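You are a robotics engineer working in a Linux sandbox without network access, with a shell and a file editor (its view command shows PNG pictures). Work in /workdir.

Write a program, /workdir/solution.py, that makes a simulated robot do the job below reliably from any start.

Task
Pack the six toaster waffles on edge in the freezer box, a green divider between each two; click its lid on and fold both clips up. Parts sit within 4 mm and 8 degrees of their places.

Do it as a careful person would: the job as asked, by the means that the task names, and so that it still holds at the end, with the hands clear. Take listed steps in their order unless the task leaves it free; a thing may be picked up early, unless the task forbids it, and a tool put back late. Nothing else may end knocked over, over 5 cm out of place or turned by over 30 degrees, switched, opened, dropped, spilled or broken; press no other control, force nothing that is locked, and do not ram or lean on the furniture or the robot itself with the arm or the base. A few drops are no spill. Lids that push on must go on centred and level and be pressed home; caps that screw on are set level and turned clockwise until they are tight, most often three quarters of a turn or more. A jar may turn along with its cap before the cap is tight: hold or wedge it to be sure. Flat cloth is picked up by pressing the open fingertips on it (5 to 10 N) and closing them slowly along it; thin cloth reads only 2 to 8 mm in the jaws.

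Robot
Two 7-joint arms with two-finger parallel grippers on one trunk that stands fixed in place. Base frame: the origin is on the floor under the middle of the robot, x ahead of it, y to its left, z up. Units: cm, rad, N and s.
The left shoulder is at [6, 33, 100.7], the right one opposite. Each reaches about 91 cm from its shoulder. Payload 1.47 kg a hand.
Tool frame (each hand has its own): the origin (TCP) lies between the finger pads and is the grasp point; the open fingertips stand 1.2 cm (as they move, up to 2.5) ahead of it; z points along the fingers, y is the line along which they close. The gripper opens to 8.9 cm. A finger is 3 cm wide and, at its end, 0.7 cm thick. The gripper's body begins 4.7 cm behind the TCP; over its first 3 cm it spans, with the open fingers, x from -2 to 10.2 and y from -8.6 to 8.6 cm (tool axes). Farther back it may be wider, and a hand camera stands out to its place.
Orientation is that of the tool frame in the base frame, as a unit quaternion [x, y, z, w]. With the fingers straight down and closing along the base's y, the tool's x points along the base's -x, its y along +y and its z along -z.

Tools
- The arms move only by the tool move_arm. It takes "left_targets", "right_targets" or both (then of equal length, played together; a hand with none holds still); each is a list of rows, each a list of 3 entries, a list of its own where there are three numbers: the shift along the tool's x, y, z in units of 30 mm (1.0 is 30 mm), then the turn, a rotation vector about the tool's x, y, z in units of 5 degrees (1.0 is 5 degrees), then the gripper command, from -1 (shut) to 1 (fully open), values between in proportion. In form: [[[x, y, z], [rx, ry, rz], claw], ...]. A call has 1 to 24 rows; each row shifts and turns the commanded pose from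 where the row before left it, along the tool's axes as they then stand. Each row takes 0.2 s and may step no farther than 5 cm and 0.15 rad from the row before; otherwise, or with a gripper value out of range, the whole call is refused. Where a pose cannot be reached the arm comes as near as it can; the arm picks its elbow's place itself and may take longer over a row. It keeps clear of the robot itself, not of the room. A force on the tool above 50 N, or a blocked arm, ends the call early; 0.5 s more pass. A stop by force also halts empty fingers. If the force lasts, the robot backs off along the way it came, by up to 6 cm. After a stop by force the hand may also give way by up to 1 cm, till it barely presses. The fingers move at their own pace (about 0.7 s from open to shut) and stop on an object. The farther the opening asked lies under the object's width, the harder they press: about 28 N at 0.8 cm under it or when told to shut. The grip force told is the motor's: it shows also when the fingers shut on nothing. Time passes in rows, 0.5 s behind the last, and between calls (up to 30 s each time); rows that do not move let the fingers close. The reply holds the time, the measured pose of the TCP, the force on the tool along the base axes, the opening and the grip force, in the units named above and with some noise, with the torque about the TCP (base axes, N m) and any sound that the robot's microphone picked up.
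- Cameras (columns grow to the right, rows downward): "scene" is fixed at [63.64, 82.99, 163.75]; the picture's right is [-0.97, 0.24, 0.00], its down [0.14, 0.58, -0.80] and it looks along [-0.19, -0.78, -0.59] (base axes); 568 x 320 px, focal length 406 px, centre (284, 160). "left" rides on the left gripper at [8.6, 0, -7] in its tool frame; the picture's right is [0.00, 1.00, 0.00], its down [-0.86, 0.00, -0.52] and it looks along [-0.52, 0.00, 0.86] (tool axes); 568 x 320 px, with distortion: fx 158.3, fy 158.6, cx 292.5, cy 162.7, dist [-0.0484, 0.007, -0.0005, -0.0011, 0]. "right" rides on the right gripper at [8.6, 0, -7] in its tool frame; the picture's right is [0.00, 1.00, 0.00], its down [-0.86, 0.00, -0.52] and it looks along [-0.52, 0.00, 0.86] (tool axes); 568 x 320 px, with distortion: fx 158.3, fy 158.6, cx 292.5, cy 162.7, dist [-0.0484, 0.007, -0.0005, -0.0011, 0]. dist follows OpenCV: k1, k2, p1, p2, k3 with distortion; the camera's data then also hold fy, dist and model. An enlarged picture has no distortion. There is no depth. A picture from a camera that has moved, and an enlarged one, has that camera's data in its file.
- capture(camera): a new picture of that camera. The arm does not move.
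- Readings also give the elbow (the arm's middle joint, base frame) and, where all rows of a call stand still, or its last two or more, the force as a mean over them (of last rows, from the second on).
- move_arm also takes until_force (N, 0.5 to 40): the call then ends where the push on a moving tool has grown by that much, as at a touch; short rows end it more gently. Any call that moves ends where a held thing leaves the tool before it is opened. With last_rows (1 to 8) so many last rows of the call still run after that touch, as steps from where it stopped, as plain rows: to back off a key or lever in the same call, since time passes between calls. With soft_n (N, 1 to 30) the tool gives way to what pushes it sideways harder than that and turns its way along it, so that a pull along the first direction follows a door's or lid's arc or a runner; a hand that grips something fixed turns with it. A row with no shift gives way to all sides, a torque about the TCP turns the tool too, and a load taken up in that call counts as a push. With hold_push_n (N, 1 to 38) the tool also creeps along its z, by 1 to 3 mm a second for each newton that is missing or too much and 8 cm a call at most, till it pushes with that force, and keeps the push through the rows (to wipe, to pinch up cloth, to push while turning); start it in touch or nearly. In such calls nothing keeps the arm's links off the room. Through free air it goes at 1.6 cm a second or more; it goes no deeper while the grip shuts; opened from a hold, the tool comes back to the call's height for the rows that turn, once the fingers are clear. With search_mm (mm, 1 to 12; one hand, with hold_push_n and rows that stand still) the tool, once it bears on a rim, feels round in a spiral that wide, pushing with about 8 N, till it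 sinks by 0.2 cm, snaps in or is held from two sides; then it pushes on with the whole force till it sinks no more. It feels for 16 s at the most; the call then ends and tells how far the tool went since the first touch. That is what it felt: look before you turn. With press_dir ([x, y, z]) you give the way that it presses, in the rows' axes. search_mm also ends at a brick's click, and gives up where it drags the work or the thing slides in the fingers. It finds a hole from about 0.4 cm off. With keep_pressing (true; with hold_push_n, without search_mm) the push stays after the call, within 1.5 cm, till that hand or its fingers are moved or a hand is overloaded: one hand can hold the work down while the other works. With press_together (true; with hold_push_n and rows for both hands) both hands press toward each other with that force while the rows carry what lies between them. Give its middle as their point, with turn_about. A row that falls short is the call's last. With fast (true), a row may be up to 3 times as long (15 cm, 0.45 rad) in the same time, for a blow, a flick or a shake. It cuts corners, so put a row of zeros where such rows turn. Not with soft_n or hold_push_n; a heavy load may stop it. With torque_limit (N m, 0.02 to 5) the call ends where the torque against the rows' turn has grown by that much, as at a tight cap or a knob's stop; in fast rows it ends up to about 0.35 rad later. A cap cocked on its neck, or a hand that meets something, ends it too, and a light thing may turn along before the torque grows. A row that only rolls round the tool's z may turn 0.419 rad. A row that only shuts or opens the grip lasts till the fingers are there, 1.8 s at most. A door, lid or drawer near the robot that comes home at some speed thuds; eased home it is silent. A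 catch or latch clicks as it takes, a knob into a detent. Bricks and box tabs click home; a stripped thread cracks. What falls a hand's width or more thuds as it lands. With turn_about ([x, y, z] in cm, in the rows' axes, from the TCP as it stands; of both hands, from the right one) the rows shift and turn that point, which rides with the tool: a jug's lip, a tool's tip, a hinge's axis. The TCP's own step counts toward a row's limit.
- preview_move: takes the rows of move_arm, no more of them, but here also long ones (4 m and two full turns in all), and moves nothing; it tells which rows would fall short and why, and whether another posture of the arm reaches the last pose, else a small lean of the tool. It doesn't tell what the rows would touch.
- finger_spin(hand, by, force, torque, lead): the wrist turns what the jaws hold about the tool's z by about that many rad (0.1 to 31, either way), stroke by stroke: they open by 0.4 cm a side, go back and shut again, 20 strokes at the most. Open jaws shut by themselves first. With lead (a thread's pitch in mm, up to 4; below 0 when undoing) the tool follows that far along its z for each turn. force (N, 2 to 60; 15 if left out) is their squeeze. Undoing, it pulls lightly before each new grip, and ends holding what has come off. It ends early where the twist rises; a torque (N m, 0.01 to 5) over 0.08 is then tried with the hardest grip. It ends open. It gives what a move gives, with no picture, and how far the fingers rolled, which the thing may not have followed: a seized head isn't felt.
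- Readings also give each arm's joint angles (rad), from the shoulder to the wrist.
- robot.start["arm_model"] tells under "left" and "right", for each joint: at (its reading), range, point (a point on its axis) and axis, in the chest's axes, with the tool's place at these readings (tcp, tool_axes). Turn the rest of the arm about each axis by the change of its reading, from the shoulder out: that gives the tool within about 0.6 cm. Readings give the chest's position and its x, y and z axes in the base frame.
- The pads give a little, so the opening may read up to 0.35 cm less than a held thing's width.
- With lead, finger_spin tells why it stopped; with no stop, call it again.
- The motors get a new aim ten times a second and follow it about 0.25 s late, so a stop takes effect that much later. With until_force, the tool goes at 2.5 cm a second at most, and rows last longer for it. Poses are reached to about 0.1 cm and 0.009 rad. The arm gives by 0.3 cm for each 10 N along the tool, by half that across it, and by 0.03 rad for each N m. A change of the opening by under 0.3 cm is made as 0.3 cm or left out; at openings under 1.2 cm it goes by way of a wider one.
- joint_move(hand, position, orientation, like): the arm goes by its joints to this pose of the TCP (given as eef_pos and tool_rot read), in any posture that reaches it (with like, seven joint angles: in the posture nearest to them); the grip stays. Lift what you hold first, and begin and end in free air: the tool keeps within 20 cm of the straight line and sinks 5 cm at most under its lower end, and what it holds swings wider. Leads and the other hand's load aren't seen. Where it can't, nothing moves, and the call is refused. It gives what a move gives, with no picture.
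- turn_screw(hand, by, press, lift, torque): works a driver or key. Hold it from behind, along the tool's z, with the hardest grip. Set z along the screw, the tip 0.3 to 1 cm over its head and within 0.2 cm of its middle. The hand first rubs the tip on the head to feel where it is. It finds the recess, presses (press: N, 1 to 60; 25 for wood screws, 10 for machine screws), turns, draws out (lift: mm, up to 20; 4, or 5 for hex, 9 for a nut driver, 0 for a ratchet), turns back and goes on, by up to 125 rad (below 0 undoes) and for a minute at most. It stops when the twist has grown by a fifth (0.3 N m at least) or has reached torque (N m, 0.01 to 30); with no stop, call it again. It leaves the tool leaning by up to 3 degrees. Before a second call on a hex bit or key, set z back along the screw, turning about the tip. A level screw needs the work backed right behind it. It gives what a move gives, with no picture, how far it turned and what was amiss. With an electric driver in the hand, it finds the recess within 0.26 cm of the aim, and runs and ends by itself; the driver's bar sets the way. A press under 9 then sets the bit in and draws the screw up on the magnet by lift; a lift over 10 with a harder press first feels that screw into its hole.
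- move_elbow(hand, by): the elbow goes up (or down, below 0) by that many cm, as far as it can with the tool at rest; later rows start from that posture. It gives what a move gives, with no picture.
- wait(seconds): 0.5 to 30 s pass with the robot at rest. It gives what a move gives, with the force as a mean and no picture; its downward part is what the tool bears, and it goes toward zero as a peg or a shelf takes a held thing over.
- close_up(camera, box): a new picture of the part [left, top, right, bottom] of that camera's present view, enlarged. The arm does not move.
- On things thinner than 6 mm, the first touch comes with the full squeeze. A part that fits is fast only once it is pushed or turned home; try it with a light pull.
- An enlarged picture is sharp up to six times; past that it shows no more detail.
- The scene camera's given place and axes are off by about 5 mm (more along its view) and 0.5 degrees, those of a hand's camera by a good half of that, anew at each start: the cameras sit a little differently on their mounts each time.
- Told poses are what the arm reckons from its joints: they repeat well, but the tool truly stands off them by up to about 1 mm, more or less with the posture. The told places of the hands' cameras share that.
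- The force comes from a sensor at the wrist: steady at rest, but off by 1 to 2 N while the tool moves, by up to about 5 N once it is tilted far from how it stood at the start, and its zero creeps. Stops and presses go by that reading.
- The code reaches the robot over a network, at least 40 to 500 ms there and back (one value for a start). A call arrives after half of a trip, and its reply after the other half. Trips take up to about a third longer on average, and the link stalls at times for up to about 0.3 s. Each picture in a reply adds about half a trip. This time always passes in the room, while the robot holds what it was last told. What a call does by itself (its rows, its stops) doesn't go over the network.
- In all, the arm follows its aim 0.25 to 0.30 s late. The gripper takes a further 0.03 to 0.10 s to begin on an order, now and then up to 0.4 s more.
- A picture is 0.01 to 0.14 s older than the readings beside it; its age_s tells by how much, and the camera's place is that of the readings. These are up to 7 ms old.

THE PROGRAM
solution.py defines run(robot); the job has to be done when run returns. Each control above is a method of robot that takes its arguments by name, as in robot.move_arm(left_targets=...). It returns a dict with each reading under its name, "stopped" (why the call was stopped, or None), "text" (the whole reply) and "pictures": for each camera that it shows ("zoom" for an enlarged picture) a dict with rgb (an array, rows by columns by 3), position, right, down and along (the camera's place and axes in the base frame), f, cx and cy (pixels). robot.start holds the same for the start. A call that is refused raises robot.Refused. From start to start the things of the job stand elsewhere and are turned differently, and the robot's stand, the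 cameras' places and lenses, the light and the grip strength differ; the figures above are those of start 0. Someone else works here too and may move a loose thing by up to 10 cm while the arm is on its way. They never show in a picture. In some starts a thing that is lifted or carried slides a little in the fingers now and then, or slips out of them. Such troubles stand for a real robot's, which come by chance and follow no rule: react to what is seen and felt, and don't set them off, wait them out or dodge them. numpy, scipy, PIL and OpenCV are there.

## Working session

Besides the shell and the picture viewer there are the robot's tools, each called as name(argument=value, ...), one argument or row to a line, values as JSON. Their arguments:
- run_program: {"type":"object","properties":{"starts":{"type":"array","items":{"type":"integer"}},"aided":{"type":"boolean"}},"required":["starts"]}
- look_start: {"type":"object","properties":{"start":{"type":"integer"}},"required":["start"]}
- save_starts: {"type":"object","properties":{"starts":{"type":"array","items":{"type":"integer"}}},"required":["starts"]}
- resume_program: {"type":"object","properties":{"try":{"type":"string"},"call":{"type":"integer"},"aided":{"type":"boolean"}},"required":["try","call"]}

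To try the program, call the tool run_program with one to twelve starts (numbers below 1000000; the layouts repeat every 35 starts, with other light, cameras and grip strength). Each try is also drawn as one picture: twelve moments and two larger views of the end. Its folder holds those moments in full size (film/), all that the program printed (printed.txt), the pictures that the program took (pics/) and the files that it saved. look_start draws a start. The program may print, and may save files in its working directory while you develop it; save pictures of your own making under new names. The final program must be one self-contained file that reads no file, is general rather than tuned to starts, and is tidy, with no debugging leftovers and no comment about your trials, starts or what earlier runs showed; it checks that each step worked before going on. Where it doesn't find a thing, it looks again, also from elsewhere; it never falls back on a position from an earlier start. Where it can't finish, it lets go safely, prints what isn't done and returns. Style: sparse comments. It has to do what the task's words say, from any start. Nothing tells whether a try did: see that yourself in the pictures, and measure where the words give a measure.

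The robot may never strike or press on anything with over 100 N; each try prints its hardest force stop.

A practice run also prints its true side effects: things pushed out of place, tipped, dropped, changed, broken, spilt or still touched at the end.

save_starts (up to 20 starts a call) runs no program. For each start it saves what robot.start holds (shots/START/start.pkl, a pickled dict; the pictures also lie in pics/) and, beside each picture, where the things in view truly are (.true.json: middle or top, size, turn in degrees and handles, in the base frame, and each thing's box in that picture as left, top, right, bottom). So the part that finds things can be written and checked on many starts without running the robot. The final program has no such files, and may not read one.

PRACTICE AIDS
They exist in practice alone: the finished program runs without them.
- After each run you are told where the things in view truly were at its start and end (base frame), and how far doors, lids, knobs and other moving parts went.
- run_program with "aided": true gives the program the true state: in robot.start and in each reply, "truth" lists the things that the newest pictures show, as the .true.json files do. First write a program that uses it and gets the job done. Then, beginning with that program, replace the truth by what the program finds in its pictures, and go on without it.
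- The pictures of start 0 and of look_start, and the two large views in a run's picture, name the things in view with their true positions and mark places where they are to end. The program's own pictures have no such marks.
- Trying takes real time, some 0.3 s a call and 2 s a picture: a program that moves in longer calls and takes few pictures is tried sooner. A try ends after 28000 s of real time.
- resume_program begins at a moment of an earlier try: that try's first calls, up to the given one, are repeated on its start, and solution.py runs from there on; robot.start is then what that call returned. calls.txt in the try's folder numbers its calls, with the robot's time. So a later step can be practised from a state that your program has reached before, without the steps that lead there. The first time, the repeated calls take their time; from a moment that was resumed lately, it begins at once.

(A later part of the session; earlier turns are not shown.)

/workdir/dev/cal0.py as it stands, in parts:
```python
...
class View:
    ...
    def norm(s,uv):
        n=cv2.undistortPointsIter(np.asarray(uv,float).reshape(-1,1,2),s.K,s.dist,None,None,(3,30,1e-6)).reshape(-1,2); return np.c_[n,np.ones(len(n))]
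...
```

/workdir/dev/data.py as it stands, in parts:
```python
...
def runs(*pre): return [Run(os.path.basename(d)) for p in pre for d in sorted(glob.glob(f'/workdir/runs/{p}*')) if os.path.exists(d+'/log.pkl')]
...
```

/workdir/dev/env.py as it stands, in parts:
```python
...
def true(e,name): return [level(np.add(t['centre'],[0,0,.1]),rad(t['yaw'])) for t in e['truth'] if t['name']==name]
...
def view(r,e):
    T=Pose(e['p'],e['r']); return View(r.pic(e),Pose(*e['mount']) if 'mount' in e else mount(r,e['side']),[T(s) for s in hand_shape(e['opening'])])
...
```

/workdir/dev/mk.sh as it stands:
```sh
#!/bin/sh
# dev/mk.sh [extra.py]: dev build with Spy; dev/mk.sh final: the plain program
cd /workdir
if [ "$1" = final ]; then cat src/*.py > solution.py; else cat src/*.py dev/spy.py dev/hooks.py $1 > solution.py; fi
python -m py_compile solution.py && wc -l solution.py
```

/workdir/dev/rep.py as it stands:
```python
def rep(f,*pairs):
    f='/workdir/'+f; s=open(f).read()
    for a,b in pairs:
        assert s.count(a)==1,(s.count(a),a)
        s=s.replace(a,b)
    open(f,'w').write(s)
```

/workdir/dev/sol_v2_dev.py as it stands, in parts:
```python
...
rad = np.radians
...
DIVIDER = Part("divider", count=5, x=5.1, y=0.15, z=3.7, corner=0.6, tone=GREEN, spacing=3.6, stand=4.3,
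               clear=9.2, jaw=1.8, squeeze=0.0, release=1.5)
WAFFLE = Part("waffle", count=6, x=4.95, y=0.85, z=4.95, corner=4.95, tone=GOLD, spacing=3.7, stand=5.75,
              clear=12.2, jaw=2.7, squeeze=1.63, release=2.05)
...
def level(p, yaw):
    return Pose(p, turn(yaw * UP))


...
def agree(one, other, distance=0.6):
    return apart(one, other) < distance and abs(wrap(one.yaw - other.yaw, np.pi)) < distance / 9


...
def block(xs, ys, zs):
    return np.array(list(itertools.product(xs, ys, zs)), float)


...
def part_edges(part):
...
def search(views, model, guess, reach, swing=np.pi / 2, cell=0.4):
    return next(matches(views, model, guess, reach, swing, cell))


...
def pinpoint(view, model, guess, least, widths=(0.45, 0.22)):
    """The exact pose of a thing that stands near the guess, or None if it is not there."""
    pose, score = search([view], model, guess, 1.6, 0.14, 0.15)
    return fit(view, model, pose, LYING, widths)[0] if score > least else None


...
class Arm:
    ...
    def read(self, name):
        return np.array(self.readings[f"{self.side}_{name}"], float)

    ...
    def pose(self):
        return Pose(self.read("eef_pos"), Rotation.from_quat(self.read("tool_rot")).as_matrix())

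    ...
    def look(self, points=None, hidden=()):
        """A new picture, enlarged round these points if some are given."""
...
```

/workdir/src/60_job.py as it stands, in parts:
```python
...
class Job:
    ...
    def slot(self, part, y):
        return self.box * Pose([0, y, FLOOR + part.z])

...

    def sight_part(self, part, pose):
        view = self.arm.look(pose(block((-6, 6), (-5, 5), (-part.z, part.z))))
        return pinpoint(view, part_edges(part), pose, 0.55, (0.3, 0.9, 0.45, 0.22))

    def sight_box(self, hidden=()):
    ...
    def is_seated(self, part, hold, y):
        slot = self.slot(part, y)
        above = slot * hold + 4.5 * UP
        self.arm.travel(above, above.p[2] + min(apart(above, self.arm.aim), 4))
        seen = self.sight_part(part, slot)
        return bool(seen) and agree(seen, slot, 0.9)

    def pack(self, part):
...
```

run_program(
  starts=[148,107,1062,1053,1072,1074,1055,1082],
  aided=true,
)

```text
start 148: the program ran to its end; ended at 412 s after 241 calls; force stops 0; side effects: none; picture: runs/020_start148/film.png
truly, at the start (base frame, cm): freezer box middle [68.2, -23.7, 94.3], turned -130.0 degrees; divider middle [45.5, -16.4, 95.3], turned -61.0 degrees; divider middle [48.6, -14.6, 95.3], turned -61.0 degrees; divider middle [51.8, -12.9, 95.3], turned -61.0 degrees; divider middle [54.9, -11.2, 95.3], turned -61.0 degrees; divider middle [58.1, -9.4, 95.3], turned -61.0 degrees; toaster waffle middle [34.6, -7.3, 96.7], turned -43.0 degrees; toaster waffle middle [37.1, -4.6, 96.7], turned -43.0 degrees; toaster waffle middle [39.6, -1.9, 96.7], turned -43.0 degrees; toaster waffle middle [42.2, 0.8, 96.7], turned -43.0 degrees; toaster waffle middle [44.7, 3.5, 96.7], turned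 -43.0 degrees; toaster waffle middle [47.2, 6.2, 96.7], turned -43.0 degrees; freezer box lid middle [83.2, -42.0, 94.5], turned -47.0 degrees; toast rack middle [40.9, -0.6, 93.2], turned -43.0 degrees; divider holder middle [51.8, -12.9, 92.4], turned -61.0 degrees; right box clip middle [63.2, -29.8, 95.9], turned to 90.0 degrees (shut 0.0, open 90.0)
truly, at the end (base frame, cm): freezer box middle [68.4, -24.0, 94.3], turned -126.0 degrees; divider middle [73.5, -27.6, 95.1], turned -126.0 degrees; divider middle [70.9, -25.7, 95.1], turned -126.0 degrees; divider middle [68.4, -23.9, 95.1], turned -126.0 degrees; divider middle [65.9, -22.2, 95.1], turned -126.0 degrees; divider middle [63.4, -20.3, 95.1], turned -126.0 degrees; toaster waffle middle [74.7, -28.4, 96.4], turned -126.0 degrees; toaster waffle middle [72.0, -26.7, 96.4], turned -126.0 degrees; toaster waffle middle [69.5, -24.9, 96.4], turned -126.0 degrees; toaster waffle middle [67.0, -23.0, 96.4], turned -126.0 degrees; toaster waffle middle [64.6, -21.3, 96.4], turned -126.0 degrees; toaster waffle middle [62.2, -19.5, 96.4], turned -126.0 degrees; freezer box lid middle [68.4, -24.0, 100.7], turned -126.0 degrees; right box clip middle [64.8, -29.0, 97.4], turned to -0.0 degrees (shut 0.0, open 90.0)
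truly, parts that move: right box clip turns from 0 (shut) to 90 (open) degrees: 90 at the start, -0 to 90 on the way, -0 at the end; left box clip turns from 0 (shut) to 90 (open) degrees: 90 at the start, 0 to 90 on the way, 0 at the end
Done: the box is packed, its lid is on and both clips are up.

start 107: the program ran to its end; ended at 403 s after 229 calls; force stops 0; side effects: none; picture: runs/020_start107/film.png
truly, at the start (base frame, cm): freezer box middle [63.6, -25.3, 94.3], turned -45.0 degrees; divider middle [47.0, -21.8, 95.3], turned -46.0 degrees; divider middle [49.6, -19.3, 95.3], turned -46.0 degrees; divider middle [52.2, -16.8, 95.3], turned -46.0 degrees; divider middle [54.7, -14.2, 95.3], turned -46.0 degrees; divider middle [57.3, -11.7, 95.3], turned -46.0 degrees; toaster waffle middle [38.3, -9.2, 96.7], turned -48.0 degrees; toaster waffle middle [41.1, -6.7, 96.7], turned -48.0 degrees; toaster waffle middle [43.8, -4.2, 96.7], turned -48.0 degrees; toaster waffle middle [46.6, -1.7, 96.7], turned -48.0 degrees; toaster waffle middle [49.3, 0.7, 96.7], turned -48.0 degrees; toaster waffle middle [52.0, 3.2, 96.7], turned -48.0 degrees; freezer box lid middle [82.3, -41.2, 94.5], turned 23.0 degrees; toast rack middle [45.2, -3.0, 93.2], turned -48.0 degrees; batter bowl middle [59.9, 13.0, 95.5], turned -135.0 degrees; divider holder middle [52.2, -16.8, 92.4], turned -46.0 degrees
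truly, at the end (base frame, cm): freezer box middle [63.6, -25.4, 94.3], turned -46.0 degrees; divider middle [68.1, -21.1, 95.1], turned -46.0 degrees; divider middle [65.8, -23.2, 95.1], turned -46.0 degrees; divider middle [63.6, -25.3, 95.1], turned -46.0 degrees; divider middle [61.3, -27.5, 95.1], turned -46.0 degrees; divider middle [59.0, -29.7, 95.1], turned -46.0 degrees; toaster waffle middle [69.3, -20.0, 96.4], turned -46.0 degrees; toaster waffle middle [66.8, -22.1, 96.4], turned -46.0 degrees; toaster waffle middle [64.6, -24.3, 96.4], turned -46.0 degrees; toaster waffle middle [62.3, -26.5, 96.4], turned -46.0 degrees; toaster waffle middle [60.3, -28.7, 96.4], turned -46.0 degrees; toaster waffle middle [58.1, -30.7, 96.4], turned -46.0 degrees; freezer box lid middle [63.6, -25.4, 100.7], turned 134.0 degrees; left box clip middle [59.3, -20.9, 97.4], turned to -0.0 degrees (shut 0.0, open 90.0); divider holder middle [52.0, -17.3, 92.4], turned -45.0 degrees; right box clip middle [67.9, -29.9, 97.4], turned to -0.0 degrees (shut 0.0, open 90.0)
truly, parts that move: left box clip turns from 0 (shut) to 90 (open) degrees: 90 at the start, -0 to 90 on the way, -0 at the end; right box clip turns from 0 (shut) to 90 (open) degrees: 90 at the start, -0 to 90 on the way, -0 at the end
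Trying again: stopped in row 8 (right hand): the held thing left the tool; the commanded pose is now the measured one
Done: the box is packed, its lid is on and both clips are up.

start 1062: the program ran to its end; ended at 394 s after 244 calls; force stops 0; side effects: none; picture: runs/020_start1062/film.png
truly, at the start (base frame, cm): freezer box middle [67.1, -13.6, 94.3], turned -59.0 degrees; divider middle [50.4, -4.0, 95.3], turned -57.0 degrees; divider middle [53.5, -2.0, 95.3], turned -57.0 degrees; divider middle [56.5, -0.1, 95.3], turned -57.0 degrees; divider middle [59.5, 1.9, 95.3], turned -57.0 degrees; divider middle [62.5, 3.8, 95.3], turned -57.0 degrees; toaster waffle middle [39.3, 2.3, 96.7], turned -49.0 degrees; toaster waffle middle [42.0, 4.8, 96.7], turned -49.0 degrees; toaster waffle middle [44.8, 7.2, 96.7], turned -49.0 degrees; toaster waffle middle [47.6, 9.7, 96.7], turned -49.0 degrees; toaster waffle middle [50.4, 12.1, 96.7], turned -49.0 degrees; toaster waffle middle [53.2, 14.5, 96.7], turned -49.0 degrees; freezer box lid middle [84.7, -30.9, 94.5], turned -112.0 degrees; toast rack middle [46.2, 8.4, 93.2], turned -49.0 degrees; left box clip middle [63.2, -6.8, 95.9], turned to 90.0 degrees (shut 0.0, open 90.0); divider holder middle [56.5, -0.1, 92.4], turned -57.0 degrees
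truly, at the end (base frame, cm): freezer box middle [67.2, -13.4, 94.3], turned -61.0 degrees; divider middle [69.9, -11.9, 95.1], turned -61.0 degrees; divider middle [67.2, -13.4, 95.1], turned -61.0 degrees; divider middle [64.5, -14.9, 95.1], turned -60.0 degrees; divider middle [61.8, -16.4, 95.1], turned -60.0 degrees; divider middle [72.7, -10.3, 95.1], turned -61.0 degrees; toaster waffle middle [68.6, -12.5, 96.4], turned -61.0 degrees; toaster waffle middle [65.7, -13.9, 96.4], turned -61.0 degrees; toaster waffle middle [63.2, -15.6, 96.4], turned -60.0 degrees; toaster waffle middle [60.5, -17.2, 96.4], turned -60.0 degrees; toaster waffle middle [73.9, -9.6, 96.4], turned -61.0 degrees; toaster waffle middle [71.2, -11.2, 96.4], turned -61.0 degrees; freezer box lid middle [67.2, -13.4, 100.7], turned -61.0 degrees
truly, parts that move: left box clip turns from 0 (shut) to 90 (open) degrees: 90 at the start, -0 to 90 on the way, -0 at the end; right box clip turns from 0 (shut) to 90 (open) degrees: 90 at the start, 0 to 90 on the way, 0 at the end
Done: the box is packed, its lid is on and both clips are up.

start 1053: the program ran to its end; ended at 389 s after 227 calls; force stops 0; side effects: none; picture: runs/020_start1053/film.png
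truly, at the start (base frame, cm): freezer box middle [65.8, -12.8, 94.3], turned 142.0 degrees; divider middle [48.4, -8.2, 95.3], turned -47.0 degrees; divider middle [51.0, -5.7, 95.3], turned -47.0 degrees; divider middle [53.6, -3.3, 95.3], turned -47.0 degrees; divider middle [56.3, -0.8, 95.3], turned -47.0 degrees; divider middle [58.9, 1.6, 95.3], turned -47.0 degrees; toaster waffle middle [39.1, 3.7, 96.7], turned -54.0 degrees; toaster waffle middle [42.1, 5.8, 96.7], turned -54.0 degrees; toaster waffle middle [45.1, 8.0, 96.7], turned -54.0 degrees; toaster waffle middle [48.1, 10.2, 96.7], turned -54.0 degrees; toaster waffle middle [51.1, 12.3, 96.7], turned -54.0 degrees; toaster waffle middle [54.1, 14.5, 96.7], turned -54.0 degrees; freezer box lid middle [89.7, -33.8, 94.5], turned 22.0 degrees; right box clip middle [59.6, -7.9, 95.9], turned to 90.0 degrees (shut 0.0, open 90.0); divider holder middle [53.6, -3.3, 92.4], turned -47.0 degrees; toast rack middle [46.6, 9.1, 93.2], turned -54.0 degrees
truly, at the end (base frame, cm): freezer box middle [65.6, -12.9, 94.3], turned 142.0 degrees; divider middle [69.5, -8.1, 95.1], turned -38.0 degrees; divider middle [67.6, -10.5, 95.1], turned -38.0 degrees; divider middle [65.6, -13.0, 95.1], turned -38.0 degrees; divider middle [63.6, -15.4, 95.1], turned -38.0 degrees; divider middle [61.7, -17.8, 95.1], turned -38.0 degrees; toaster waffle middle [68.4, -9.2, 96.4], turned -38.0 degrees; toaster waffle middle [66.4, -11.7, 96.4], turned -38.0 degrees; toaster waffle middle [64.6, -14.2, 96.4], turned -38.0 degrees; toaster waffle middle [62.8, -16.6, 96.4], turned -38.0 degrees; toaster waffle middle [60.7, -19.1, 96.4], turned 142.0 degrees; toaster waffle middle [70.5, -7.0, 96.3], turned 142.0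 degrees; freezer box lid middle [65.6, -12.9, 100.7], turned -39.0 degrees
truly, parts that move: right box clip turns from 0 (shut) to 90 (open) degrees: 90 at the start, -0 to 90 on the way, -0 at the end; left box clip turns from 0 (shut) to 90 (open) degrees: 90 at the start, -0 to 90 on the way, -0 at the end
Done: the box is packed, its lid is on and both clips are up.

start 1072: the program ran to its end; ended at 441 s after 233 calls; force stops 0; side effects: none; picture: runs/020_start1072/film.png
truly, at the start (base frame, cm): freezer box middle [69.6, -24.0, 94.3], turned -53.0 degrees; divider middle [50.9, -10.5, 95.3], turned -68.0 degrees; divider middle [54.3, -9.1, 95.3], turned -68.0 degrees; divider middle [57.6, -7.7, 95.3], turned -68.0 degrees; divider middle [60.9, -6.4, 95.3], turned -68.0 degrees; divider middle [64.3, -5.0, 95.3], turned -68.0 degrees; toaster waffle middle [37.5, -3.8, 96.7], turned -50.0 degrees; toaster waffle middle [40.3, -1.5, 96.7], turned -50.0 degrees; toaster waffle middle [43.2, 0.9, 96.7], turned -50.0 degrees; toaster waffle middle [46.0, 3.3, 96.7], turned -50.0 degrees; toaster waffle middle [48.9, 5.6, 96.7], turned -50.0 degrees; toaster waffle middle [51.7, 8.0, 96.7], turned -50.0 degrees; freezer box lid middle [86.6, -40.4, 94.5], turned -117.0 degrees; toast rack middle [44.6, 2.1, 93.2], turned -50.0 degrees; divider holder middle [57.6, -7.7, 92.4], turned -68.0 degrees; left box clip middle [64.9, -17.7, 95.9], turned to 90.0 degrees (shut 0.0, open 90.0)
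truly, at the end (base frame, cm): freezer box middle [69.6, -23.8, 94.3], turned -55.0 degrees; divider middle [72.1, -22.0, 95.1], turned -55.0 degrees; divider middle [69.6, -23.8, 95.1], turned -55.0 degrees; divider middle [67.1, -25.6, 95.1], turned -55.0 degrees; divider middle [64.5, -27.4, 95.1], turned -55.0 degrees; toaster waffle middle [73.3, -21.1, 96.4], turned -55.0 degrees; toaster waffle middle [70.9, -22.8, 96.3], turned -55.0 degrees; toaster waffle middle [68.3, -24.9, 96.3], turned -55.0 degrees; toaster waffle middle [65.8, -26.6, 96.3], turned -55.0 degrees; toaster waffle middle [63.2, -28.2, 96.4], turned -55.0 degrees; freezer box lid middle [69.6, -23.8, 100.7], turned -55.0 degrees
truly, parts that move: left box clip turns from 0 (shut) to 90 (open) degrees: 90 at the start, -0 to 90 on the way, -0 at the end; right box clip turns from 0 (shut) to 90 (open) degrees: 90 at the start, -0 to 90 on the way, -0 at the end
Done: the box is packed, its lid is on and both clips are up.

start 1074: the program ran to its end; ended at 441 s after 283 calls; force stops 0; side effects: none; picture: runs/020_start1074/film.png
truly, at the start (base frame, cm): freezer box middle [66.0, -17.1, 94.3], turned -51.0 degrees; divider middle [49.4, -10.9, 95.3], turned -55.0 degrees; divider middle [52.3, -8.8, 95.3], turned -55.0 degrees; divider middle [55.3, -6.7, 95.3], turned -55.0 degrees; divider middle [58.2, -4.7, 95.3], turned -55.0 degrees; divider middle [61.1, -2.6, 95.3], turned -55.0 degrees; toaster waffle middle [36.4, -0.4, 96.7], turned -53.0 degrees; toaster waffle middle [39.4, 1.9, 96.7], turned -53.0 degrees; toaster waffle middle [42.3, 4.1, 96.7], turned -53.0 degrees; toaster waffle middle [45.3, 6.3, 96.7], turned -53.0 degrees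; toaster waffle middle [48.3, 8.5, 96.7], turned -53.0 degrees; toaster waffle middle [51.2, 10.7, 96.7], turned -53.0 degrees; freezer box lid middle [85.0, -38.6, 94.5], turned 153.0 degrees; divider holder middle [55.3, -6.7, 92.4], turned -55.0 degrees; left box clip middle [61.1, -11.0, 95.9], turned to 90.0 degrees (shut 0.0, open 90.0); toast rack middle [43.8, 5.2, 93.2], turned -53.0 degrees
truly, at the end (base frame, cm): freezer box middle [65.8, -17.1, 94.3], turned -53.0 degrees; divider middle [65.8, -17.2, 95.1], turned -53.0 degrees; divider middle [63.4, -19.0, 95.1], turned -52.0 degrees; divider middle [60.9, -20.9, 95.1], turned -52.0 degrees; toaster waffle middle [66.9, -16.2, 96.4], turned -53.0 degrees; toaster waffle middle [64.6, -18.1, 96.4], turned -53.0 degrees; toaster waffle middle [62.0, -20.0, 96.3], turned -53.0 degrees; toaster waffle middle [59.8, -21.9, 96.4], turned -53.0 degrees; freezer box lid middle [65.8, -17.1, 100.7], turned 128.0 degrees; batter bowl middle [59.9, 20.0, 95.5], turned -135.0 degrees
truly, parts that move: left box clip turns from 0 (shut) to 90 (open) degrees: 90 at the start, -0 to 90 on the way, -0 at the end; right box clip turns from 0 (shut) to 90 (open) degrees: 90 at the start, -0 to 90 on the way, -0 at the end
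Trying again: a waffle is not where it was
Trying again: a waffle is not where it was
Trying again: a waffle is not where it was
Done: the box is packed, its lid is on and both clips are up.

start 1055: the program ran to its end; ended at 355 s after 231 calls; force stops 0; side effects: none; picture: runs/020_start1055/film.png
truly, at the start (base frame, cm): freezer box middle [65.4, -18.2, 94.3], turned -43.0 degrees; divider middle [52.3, -11.2, 95.3], turned -29.0 degrees; divider middle [54.0, -8.0, 95.3], turned -29.0 degrees; divider middle [55.8, -4.9, 95.3], turned -29.0 degrees; divider middle [57.5, -1.7, 95.3], turned -29.0 degrees; divider middle [59.3, 1.4, 95.3], turned -29.0 degrees; toaster waffle middle [33.6, -0.9, 96.7], turned -55.0 degrees; toaster waffle middle [36.6, 1.2, 96.7], turned -55.0 degrees; toaster waffle middle [39.6, 3.3, 96.7], turned -55.0 degrees; toaster waffle middle [42.6, 5.5, 96.7], turned -55.0 degrees; toaster waffle middle [45.7, 7.6, 96.7], turned -55.0 degrees; toaster waffle middle [48.7, 9.7, 96.7], turned -55.0 degrees; freezer box lid middle [76.5, -30.1, 94.5], turned 141.0 degrees; toast rack middle [41.1, 4.4, 93.2], turned -55.0 degrees; left box clip middle [59.7, -12.9, 95.9], turned to 90.0 degrees (shut 0.0, open 90.0); divider holder middle [55.8, -4.9, 92.4], turned -29.0 degrees
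truly, at the end (base frame, cm): freezer box middle [65.4, -18.3, 94.3], turned -44.0 degrees; divider middle [69.7, -13.8, 95.1], turned -44.0 degrees; divider middle [67.6, -16.1, 95.1], turned -44.0 degrees; divider middle [65.4, -18.4, 95.1], turned -44.0 degrees; divider middle [63.3, -20.6, 95.1], turned -44.0 degrees; divider middle [61.2, -22.8, 95.1], turned -44.0 degrees; toaster waffle middle [70.6, -12.6, 96.4], turned -43.0 degrees; toaster waffle middle [68.4, -14.8, 96.3], turned -44.0 degrees; toaster waffle middle [66.6, -17.3, 96.3], turned -44.0 degrees; toaster waffle middle [64.5, -19.5, 96.4], turned -44.0 degrees; toaster waffle middle [62.3, -21.7, 96.4], turned -44.0 degrees; toaster waffle middle [60.1, -24.1, 96.3], turned -44.0 degrees; freezer box lid middle [65.4, -18.3, 100.7], turned 136.0 degrees; batter bowl middle [59.9, 20.0, 95.5], turned -135.0 degrees
truly, parts that move: left box clip turns from 0 (shut) to 90 (open) degrees: 90 at the start, -0 to 90 on the way, -0 at the end; right box clip turns from 0 (shut) to 90 (open) degrees: 90 at the start, -0 to 90 on the way, -0 at the end
Done: the box is packed, its lid is on and both clips are up.

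start 1082: the program ran to its end; ended at 988 s after 695 calls; force stops 0; side effects: none; picture: runs/020_start1082/film.png
truly, at the start (base frame, cm): freezer box middle [65.0, 25.7, 94.3], turned -3.0 degrees; divider middle [52.3, 18.1, 95.3], turned 15.0 degrees; divider middle [51.3, 21.6, 95.3], turned 15.0 degrees; divider middle [50.4, 25.1, 95.3], turned 15.0 degrees; divider middle [49.4, 28.5, 95.3], turned 15.0 degrees; divider middle [48.5, 32.0, 95.3], turned 15.0 degrees; toaster waffle middle [37.2, 17.9, 96.8], turned 3.0 degrees; toaster waffle middle [37.0, 21.6, 96.8], turned 3.0 degrees; toaster waffle middle [36.9, 25.3, 96.8], turned 3.0 degrees; toaster waffle middle [36.7, 28.9, 96.7], turned 3.0 degrees; toaster waffle middle [36.8, 32.7, 96.8], turned 3.0 degrees; toaster waffle middle [36.3, 36.3, 96.8], turned 3.0 degrees; freezer box lid middle [85.5, 28.9, 94.5], turned -179.0 degrees; toast rack middle [36.8, 27.1, 93.2], turned 3.0 degrees; batter bowl middle [38.2, 51.5, 95.5], turned -90.0 degrees; divider holder middle [50.4, 25.1, 92.4], turned 15.0 degrees
truly, at the end (base frame, cm): freezer box middle [64.8, 25.8, 94.3], turned 0.0 degrees; freezer box lid middle [64.8, 25.8, 100.7], turned 180.0 degrees; batter bowl middle [38.2, 51.5, 95.5], turned -90.0 degrees; toast rack middle [36.8, 27.1, 93.2], turned 3.0 degrees; divider holder middle [50.2, 25.5, 92.4], turned 16.0 degrees; left box clip middle [58.7, 25.8, 97.4], turned to 0.0 degrees (shut 0.0, open 90.0); batter ladle middle [61.5, 45.3, 94.0], turned 0.0 degrees; paper towel middle [61.7, 57.9, 91.0], its own corners [[46.8, 63.5, 91.0], [48.8, 48.6, 91.0], [76.5, 52.3, 91.0], [74.5, 67.2, 91.0]], 100% lying open; waffle iron middle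 [40.5, 80.0, 95.7], turned -90.0 degrees
truly, parts that move: left box clip turns from 0 (shut) to 90 (open) degrees: 90 at the start, 0 to 90 on the way, 0 at the end; right box clip turns from 0 (shut) to 90 (open) degrees: 90 at the start, -0 to 90 on the way, -0 at the end
Trying again: a divider would not go in
Trying again: a divider would not go in
Trying again: a divider would not go in
Trying again: a divider would not go in
Trying again: a divider would not go in
Trying again: a divider would not go in
Trying again: a divider would not go in
Done: the box is packed, its lid is on and both clips are up.
```

```bash
cd /workdir && cp solution.py dev/sol_v2_dev.py
cat > dev/sum.py <<'EOF'
import sys,glob,re
for p in sys.argv[1:]:
  for d in sorted(glob.glob(f'/workdir/runs/{p}*')):
    out='';n=0
    for l in open(d+'/log.txt'):
        w=l.split()
        if w and w[0]=='#':
            bad='RAISED' in l
            if w[1]=='carry': n+=1
            elif w[1]=='insert': out+=str(n)+('x' if bad else ''); n=0
            elif w[1]=='pick' and bad: out+='P'
            elif w[1]=='is_seated' and 'False' in l: out+='s'
            elif w[1]=='take_stock': out+='T'
            elif w[1]=='locate_box': out+='B'
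            elif w[1]=='pack': out+='|'
            elif w[1]=='pick_lid': out+='L'+'x'*bad
            elif w[1]=='press_lid': out+='p' if 'True' in l else 'q'
            elif w[1]=='squeeze': out+=' C' if 'True' in l else ' c'
        elif len(w)>2:
            if w[2]=='joint': out+='J'
            if 'left the tool' in l: out+='!'
            for s in ('thud','pop','click'):
                if re.search(r'\] .*'+s,l) and not out.endswith(f'({s}{w[0]})'): out+=f'({s}{w[0]})'
    print(d.split('/')[-1].ljust(15),out)
EOF
python dev/sum.py 020; grep -n '^# insert' runs/020_start1082/log.txt | cut -c1-140 | head -12
```

```text
020_start1053   11111|111111|Lp(click217)(click218) C
020_start1055   11111|111111|Lp(click216)(click222) C
020_start1062   11111|111J111|Lp(click232)(click235) C
020_start107    1111!1x|111111|BLp(click218)(click220) C
020_start1072   11111|111111|Lp(click221)(click224) C
020_start1074   11111|1111sTPsT1TPsT1TP|Lp(click271)(click274) C
020_start1082   11sT7xsT7xsT7xsT7xsT7xsT7xsT7xT111|111111|Lp(click682)(click685) C
020_start148    11111|11J1111|BLp(click231)(click232) C
56:# insert ( divider <-0.46 -0.00 3.50 y0.0 t15.0> -6.20) -> None
88:# insert ( divider <-0.41 -0.00 3.43 y0.0 t15.0> -3.10) -> None
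206:# insert ( divider <-0.42 -0.00 3.47 y0.0 t15.0> -3.10) RAISED Setback('a divider would not go in')
328:# insert ( divider <-0.35 0.00 3.46 y0.0 t15.0> -3.10) RAISED Setback('a divider would not go in')
450:# insert ( divider <-0.45 0.00 3.51 y0.0 t15.0> -3.10) RAISED Setback('a divider would not go in')
572:# insert ( divider <-0.42 0.00 3.54 y0.0 t15.0> -3.10) RAISED Setback('a divider would not go in')
694:# insert ( divider <-0.44 0.00 3.42 y0.0 t15.0> -3.10) RAISED Setback('a divider would not go in')
816:# insert ( divider <-0.38 -0.00 3.42 y0.0 t15.0> -3.10) RAISED Setback('a divider would not go in')
938:# insert ( divider <-0.34 0.00 3.46 y0.0 t15.0> -3.10) RAISED Setback('a divider would not go in')
981:# insert ( divider <-0.40 0.00 3.47 y0.0 t15.0> 0.00) -> None
1013:# insert ( divider <-0.37 0.00 3.43 y0.0 t15.0> 6.20) -> None
1045:# insert ( divider <-0.46 0.00 3.48 y0.0 t15.0> 3.10) -> None
```

```bash
cd /workdir && for r in 1082 1074; do grep -B4 '^# is_seated.*False' runs/020_start$r/log.txt | grep -v move_ | sed 's/ t0\.0>/>/g; s/{.camera[^}]*}//' | cut -c1-130 | head -17; done; grep '^# \(insert\|is_seated\|take_stock\|pick\) ( waffle' runs/020_start1074/log.txt | sed 's/ t0\.0>/>/g' | cut -c1-150 | tail -22
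```

```text
48 close_up  pic 13
# search ((V) part_edges <64.91 22.51 95.20 y-3.1> 1.60 0.14 0.15) -> (<63.41 22.66 95.20 y-3.1> 0.74)
# fit (V part_edges <63.41 22.66 95.20 y-3.1>  (0.30 0.90 0.45 0.22)) -> (<63.41 22.63 95.20 y-3.2> 0.66)
# sight_part ( divider <64.91 22.51 95.20 y-3.1>) -> <63.41 22.63 95.20 y-3.2>
# is_seated ( divider <-0.40 0.00 3.47 y0.0 t15.0> -3.10) -> False
--
114 close_up  pic 25
# search ((V) part_edges <64.97 22.48 95.20 y-2.9> 1.60 0.14 0.15) -> (<63.47 22.63 95.20 y-2.9> 0.76)
# fit (V part_edges <63.47 22.63 95.20 y-2.9>  (0.30 0.90 0.45 0.22)) -> (<63.47 22.60 95.20 y-3.0> 0.59)
# sight_part ( divider <64.97 22.48 95.20 y-2.9>) -> <63.47 22.60 95.20 y-3.0>
# is_seated ( divider <-0.40 0.00 3.47 y0.0 t15.0> -3.10) -> False
--
180 close_up  pic 37
# search ((V) part_edges <64.98 22.47 95.20 y-2.9> 1.60 0.14 0.15) -> (<63.48 22.62 95.20 y-2.9> 0.77)
# fit (V part_edges <63.48 22.62 95.20 y-2.9>  (0.30 0.90 0.45 0.22)) -> (<63.48 22.61 95.20 y-3.1> 0.80)
# sight_part ( divider <64.98 22.47 95.20 y-2.9>) -> <63.48 22.61 95.20 y-3.1>
# is_seated ( divider <-0.40 0.00 3.47 y0.0 t15.0> -3.10) -> False
147 close_up  pic 37
# search ((V) part_edges <64.50 -18.02 96.45 y-51.8> 1.60 0.14 0.15) -> (<64.35 -18.02 96.45 y-55.8> 0.87)
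# fit (V part_edges <64.35 -18.02 96.45 y-55.8>  (0.30 0.90 0.45 0.22)) -> (<64.36 -18.01 96.45 y-57.7> 0.55)
# sight_part ( waffle <64.50 -18.02 96.45 y-51.8>) -> <64.36 -18.01 96.45 y-57.7>
# is_seated ( waffle <-0.40 0.00 5.54 y0.0 t15.0> -1.55) -> False
--
169 close_up  pic 46
# search ((V) part_edges <59.62 -21.85 96.45 y-51.8> 1.60 0.14 0.15) -> (<61.12 -20.95 96.45 y-54.5> 0.43)
# sight_part ( waffle <59.62 -21.85 96.45 y-51.8>) -> None
# is_seated ( waffle <-0.89 0.00 5.57 y0.0 t35.0> -7.75) -> False
--
203 close_up  pic 58
# search ((V) part_edges <59.66 -21.87 96.45 y-51.8> 1.60 0.14 0.15) -> (<60.56 -20.37 96.45 y-49.1> 0.43)
# sight_part ( waffle <59.66 -21.87 96.45 y-51.8>) -> None
# is_seated ( waffle <-0.89 0.00 5.57 y0.0 t35.0> -7.75) -> False
# insert ( waffle <-0.40 0.00 5.55 y0.0 t15.0> 1.55) -> None
# is_seated ( waffle <-0.40 0.00 5.54 y0.0 t15.0> 1.55) -> True
# pick ( waffle <45.30 5.76 96.85 y-55.0> <-0.40 0.00 5.54 y0.0 t15.0>) -> <-0.38 0.00 5.55 y0.0 t15.0>
# insert ( waffle <-0.38 0.00 5.55 y0.0 t15.0> -1.55) -> None
# is_seated ( waffle <-0.40 0.00 5.54 y0.0 t15.0> -1.55) -> False
# take_stock ( waffle 3) -> (<51.39 10.50 96.85 y-48.1> <59.19 21.30 96.85 y-20.6> <48.59 8.70 96.85 y-51.6>)
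# pick ( waffle <59.19 21.30 96.85 y-20.6> <-0.89 0.00 5.57 y0.0 t35.0>) RAISED Setback('a waffle is not where it was')
# is_seated ( waffle <-0.89 0.00 5.57 y0.0 t35.0> -7.75) -> False
# take_stock ( waffle 3) -> (<51.39 10.70 96.85 y-48.1> <48.39 8.30 96.85 y-44.7>)
# pick ( waffle <48.39 8.30 96.85 y-44.7> <-0.40 0.00 5.54 y0.0 t15.0>) -> <-0.36 -0.00 5.55 y0.0 t15.0>
# insert ( waffle <-0.36 -0.00 5.55 y0.0 t15.0> -4.65) -> None
# is_seated ( waffle <-0.40 0.00 5.54 y0.0 t15.0> -4.65) -> True
# take_stock ( waffle 2) -> (<51.39 10.70 96.85 y-55.0> <61.59 18.90 96.85 y-75.6>)
# pick ( waffle <61.59 18.90 96.85 y-75.6> <-0.89 0.00 5.57 y0.0 t35.0>) RAISED Setback('a waffle is not where it was')
# is_seated ( waffle <-0.89 0.00 5.57 y0.0 t35.0> -7.75) -> False
# take_stock ( waffle 2) -> (<50.99 10.30 96.85 y-48.1>)
# pick ( waffle <50.99 10.30 96.85 y-48.1> <-0.40 0.00 5.54 y0.0 t15.0>) -> <-0.47 0.00 5.56 y0.0 t15.0>
# insert ( waffle <-0.47 0.00 5.56 y0.0 t15.0> -7.75) -> None
# is_seated ( waffle <-0.40 0.00 5.54 y0.0 t15.0> -7.75) -> True
# take_stock ( waffle 1) -> (<53.79 17.10 96.85 y-89.4>)
# pick ( waffle <53.79 17.10 96.85 y90.6> <-0.40 0.00 5.54 y0.0 t15.0>) RAISED Setback('a waffle is not where it was')
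# is_seated ( waffle <-0.40 0.00 5.54 y0.0 t15.0> -1.55) -> True
```

```bash
cd /workdir && cat > dev/t_seat.py <<'EOF'
exec(open('/workdir/dev/env.py').read())
import re
from multiprocessing import Pool
def one(r):
    txt=open(r.dir+'/log.txt').read(); S=[]
    for e in r.log:
        if 'is_seated' not in e.get('stack',[]): continue
        m=re.search(r'pic %d\n# search \(\(V\) part_edges <(\S+) (\S+) (\S+) y(\S+) '%e['pic'],txt); slot=level([float(m[k]) for k in (1,2,3)],rad(float(m[4])))
        part,name=(DIVIDER,'divider') if slot.p[2]<96 else (WAFFLE,'toaster waffle')
        there=any(np.linalg.norm(t.p-slot.p)<1 for t in true(e,name))
        S.append((name,there,search([view(r,e)],part_edges(part),slot,.5,.07,.15)[1],r.name,e['pic']))
    return S
if __name__=='__main__':
    S=sum(Pool(2).map(one,runs(*sys.argv[1:])),[])
    for n in ('divider','toaster waffle'):
        t=sorted((round(s[2],2),s[3][:3]+s[3][9:],s[4]) for s in S if s[0]==n and s[1]); f=sorted(round(s[2],2) for s in S if s[0]==n and not s[1])
        print(n,len(t),t[:5],'empty',f[-6:])
EOF
python dev/t_seat.py 017 018 020
```

```text
divider 70 [(0.65, '018102', 13), (0.67, '0201082', 13), (0.67, '0201082', 25), (0.67, '0201082', 37), (0.7, '0201082', 49)] empty [0.11, 0.12, 0.15, 0.17, 0.18, 0.18]
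toaster waffle 72 [(0.73, '020107', 34), (0.73, '0201072', 43), (0.74, '0201062', 39), (0.76, '0170', 44), (0.76, '018148', 101)] empty [0.22, 0.27, 0.28, 0.31, 0.31]
```

```bash
cd /workdir && cat > /tmp/e.py <<'EOF'
exec(open('/workdir/dev/rep.py').read())
rep('src/60_job.py',
('''        seen = self.sight_part(part, slot)
        return bool(seen) and agree(seen, slot, 0.9)
''','''        return search([self.look_closely(part, slot)], part_edges(part), slot, 0.5, 0.07, 0.15)[1] > 0.47
'''),
('''    def sight_part(self, part, pose):
        view = self.arm.look(pose(block((-6, 6), (-5, 5), (-part.z, part.z))))
        return pinpoint(view, part_edges(part), pose, 0.55, (0.3, 0.9, 0.45, 0.22))
''','''    def look_closely(self, part, pose):
        return self.arm.look(pose(block((-6, 6), (-5, 5), (-part.z, part.z))))

    def sight_part(self, part, pose):
        return pinpoint(self.look_closely(part, pose), part_edges(part), pose, 0.55, (0.3, 0.9, 0.45, 0.22))
'''))
EOF
python /tmp/e.py && dev/mk.sh
```

```text
1058 solution.py
```

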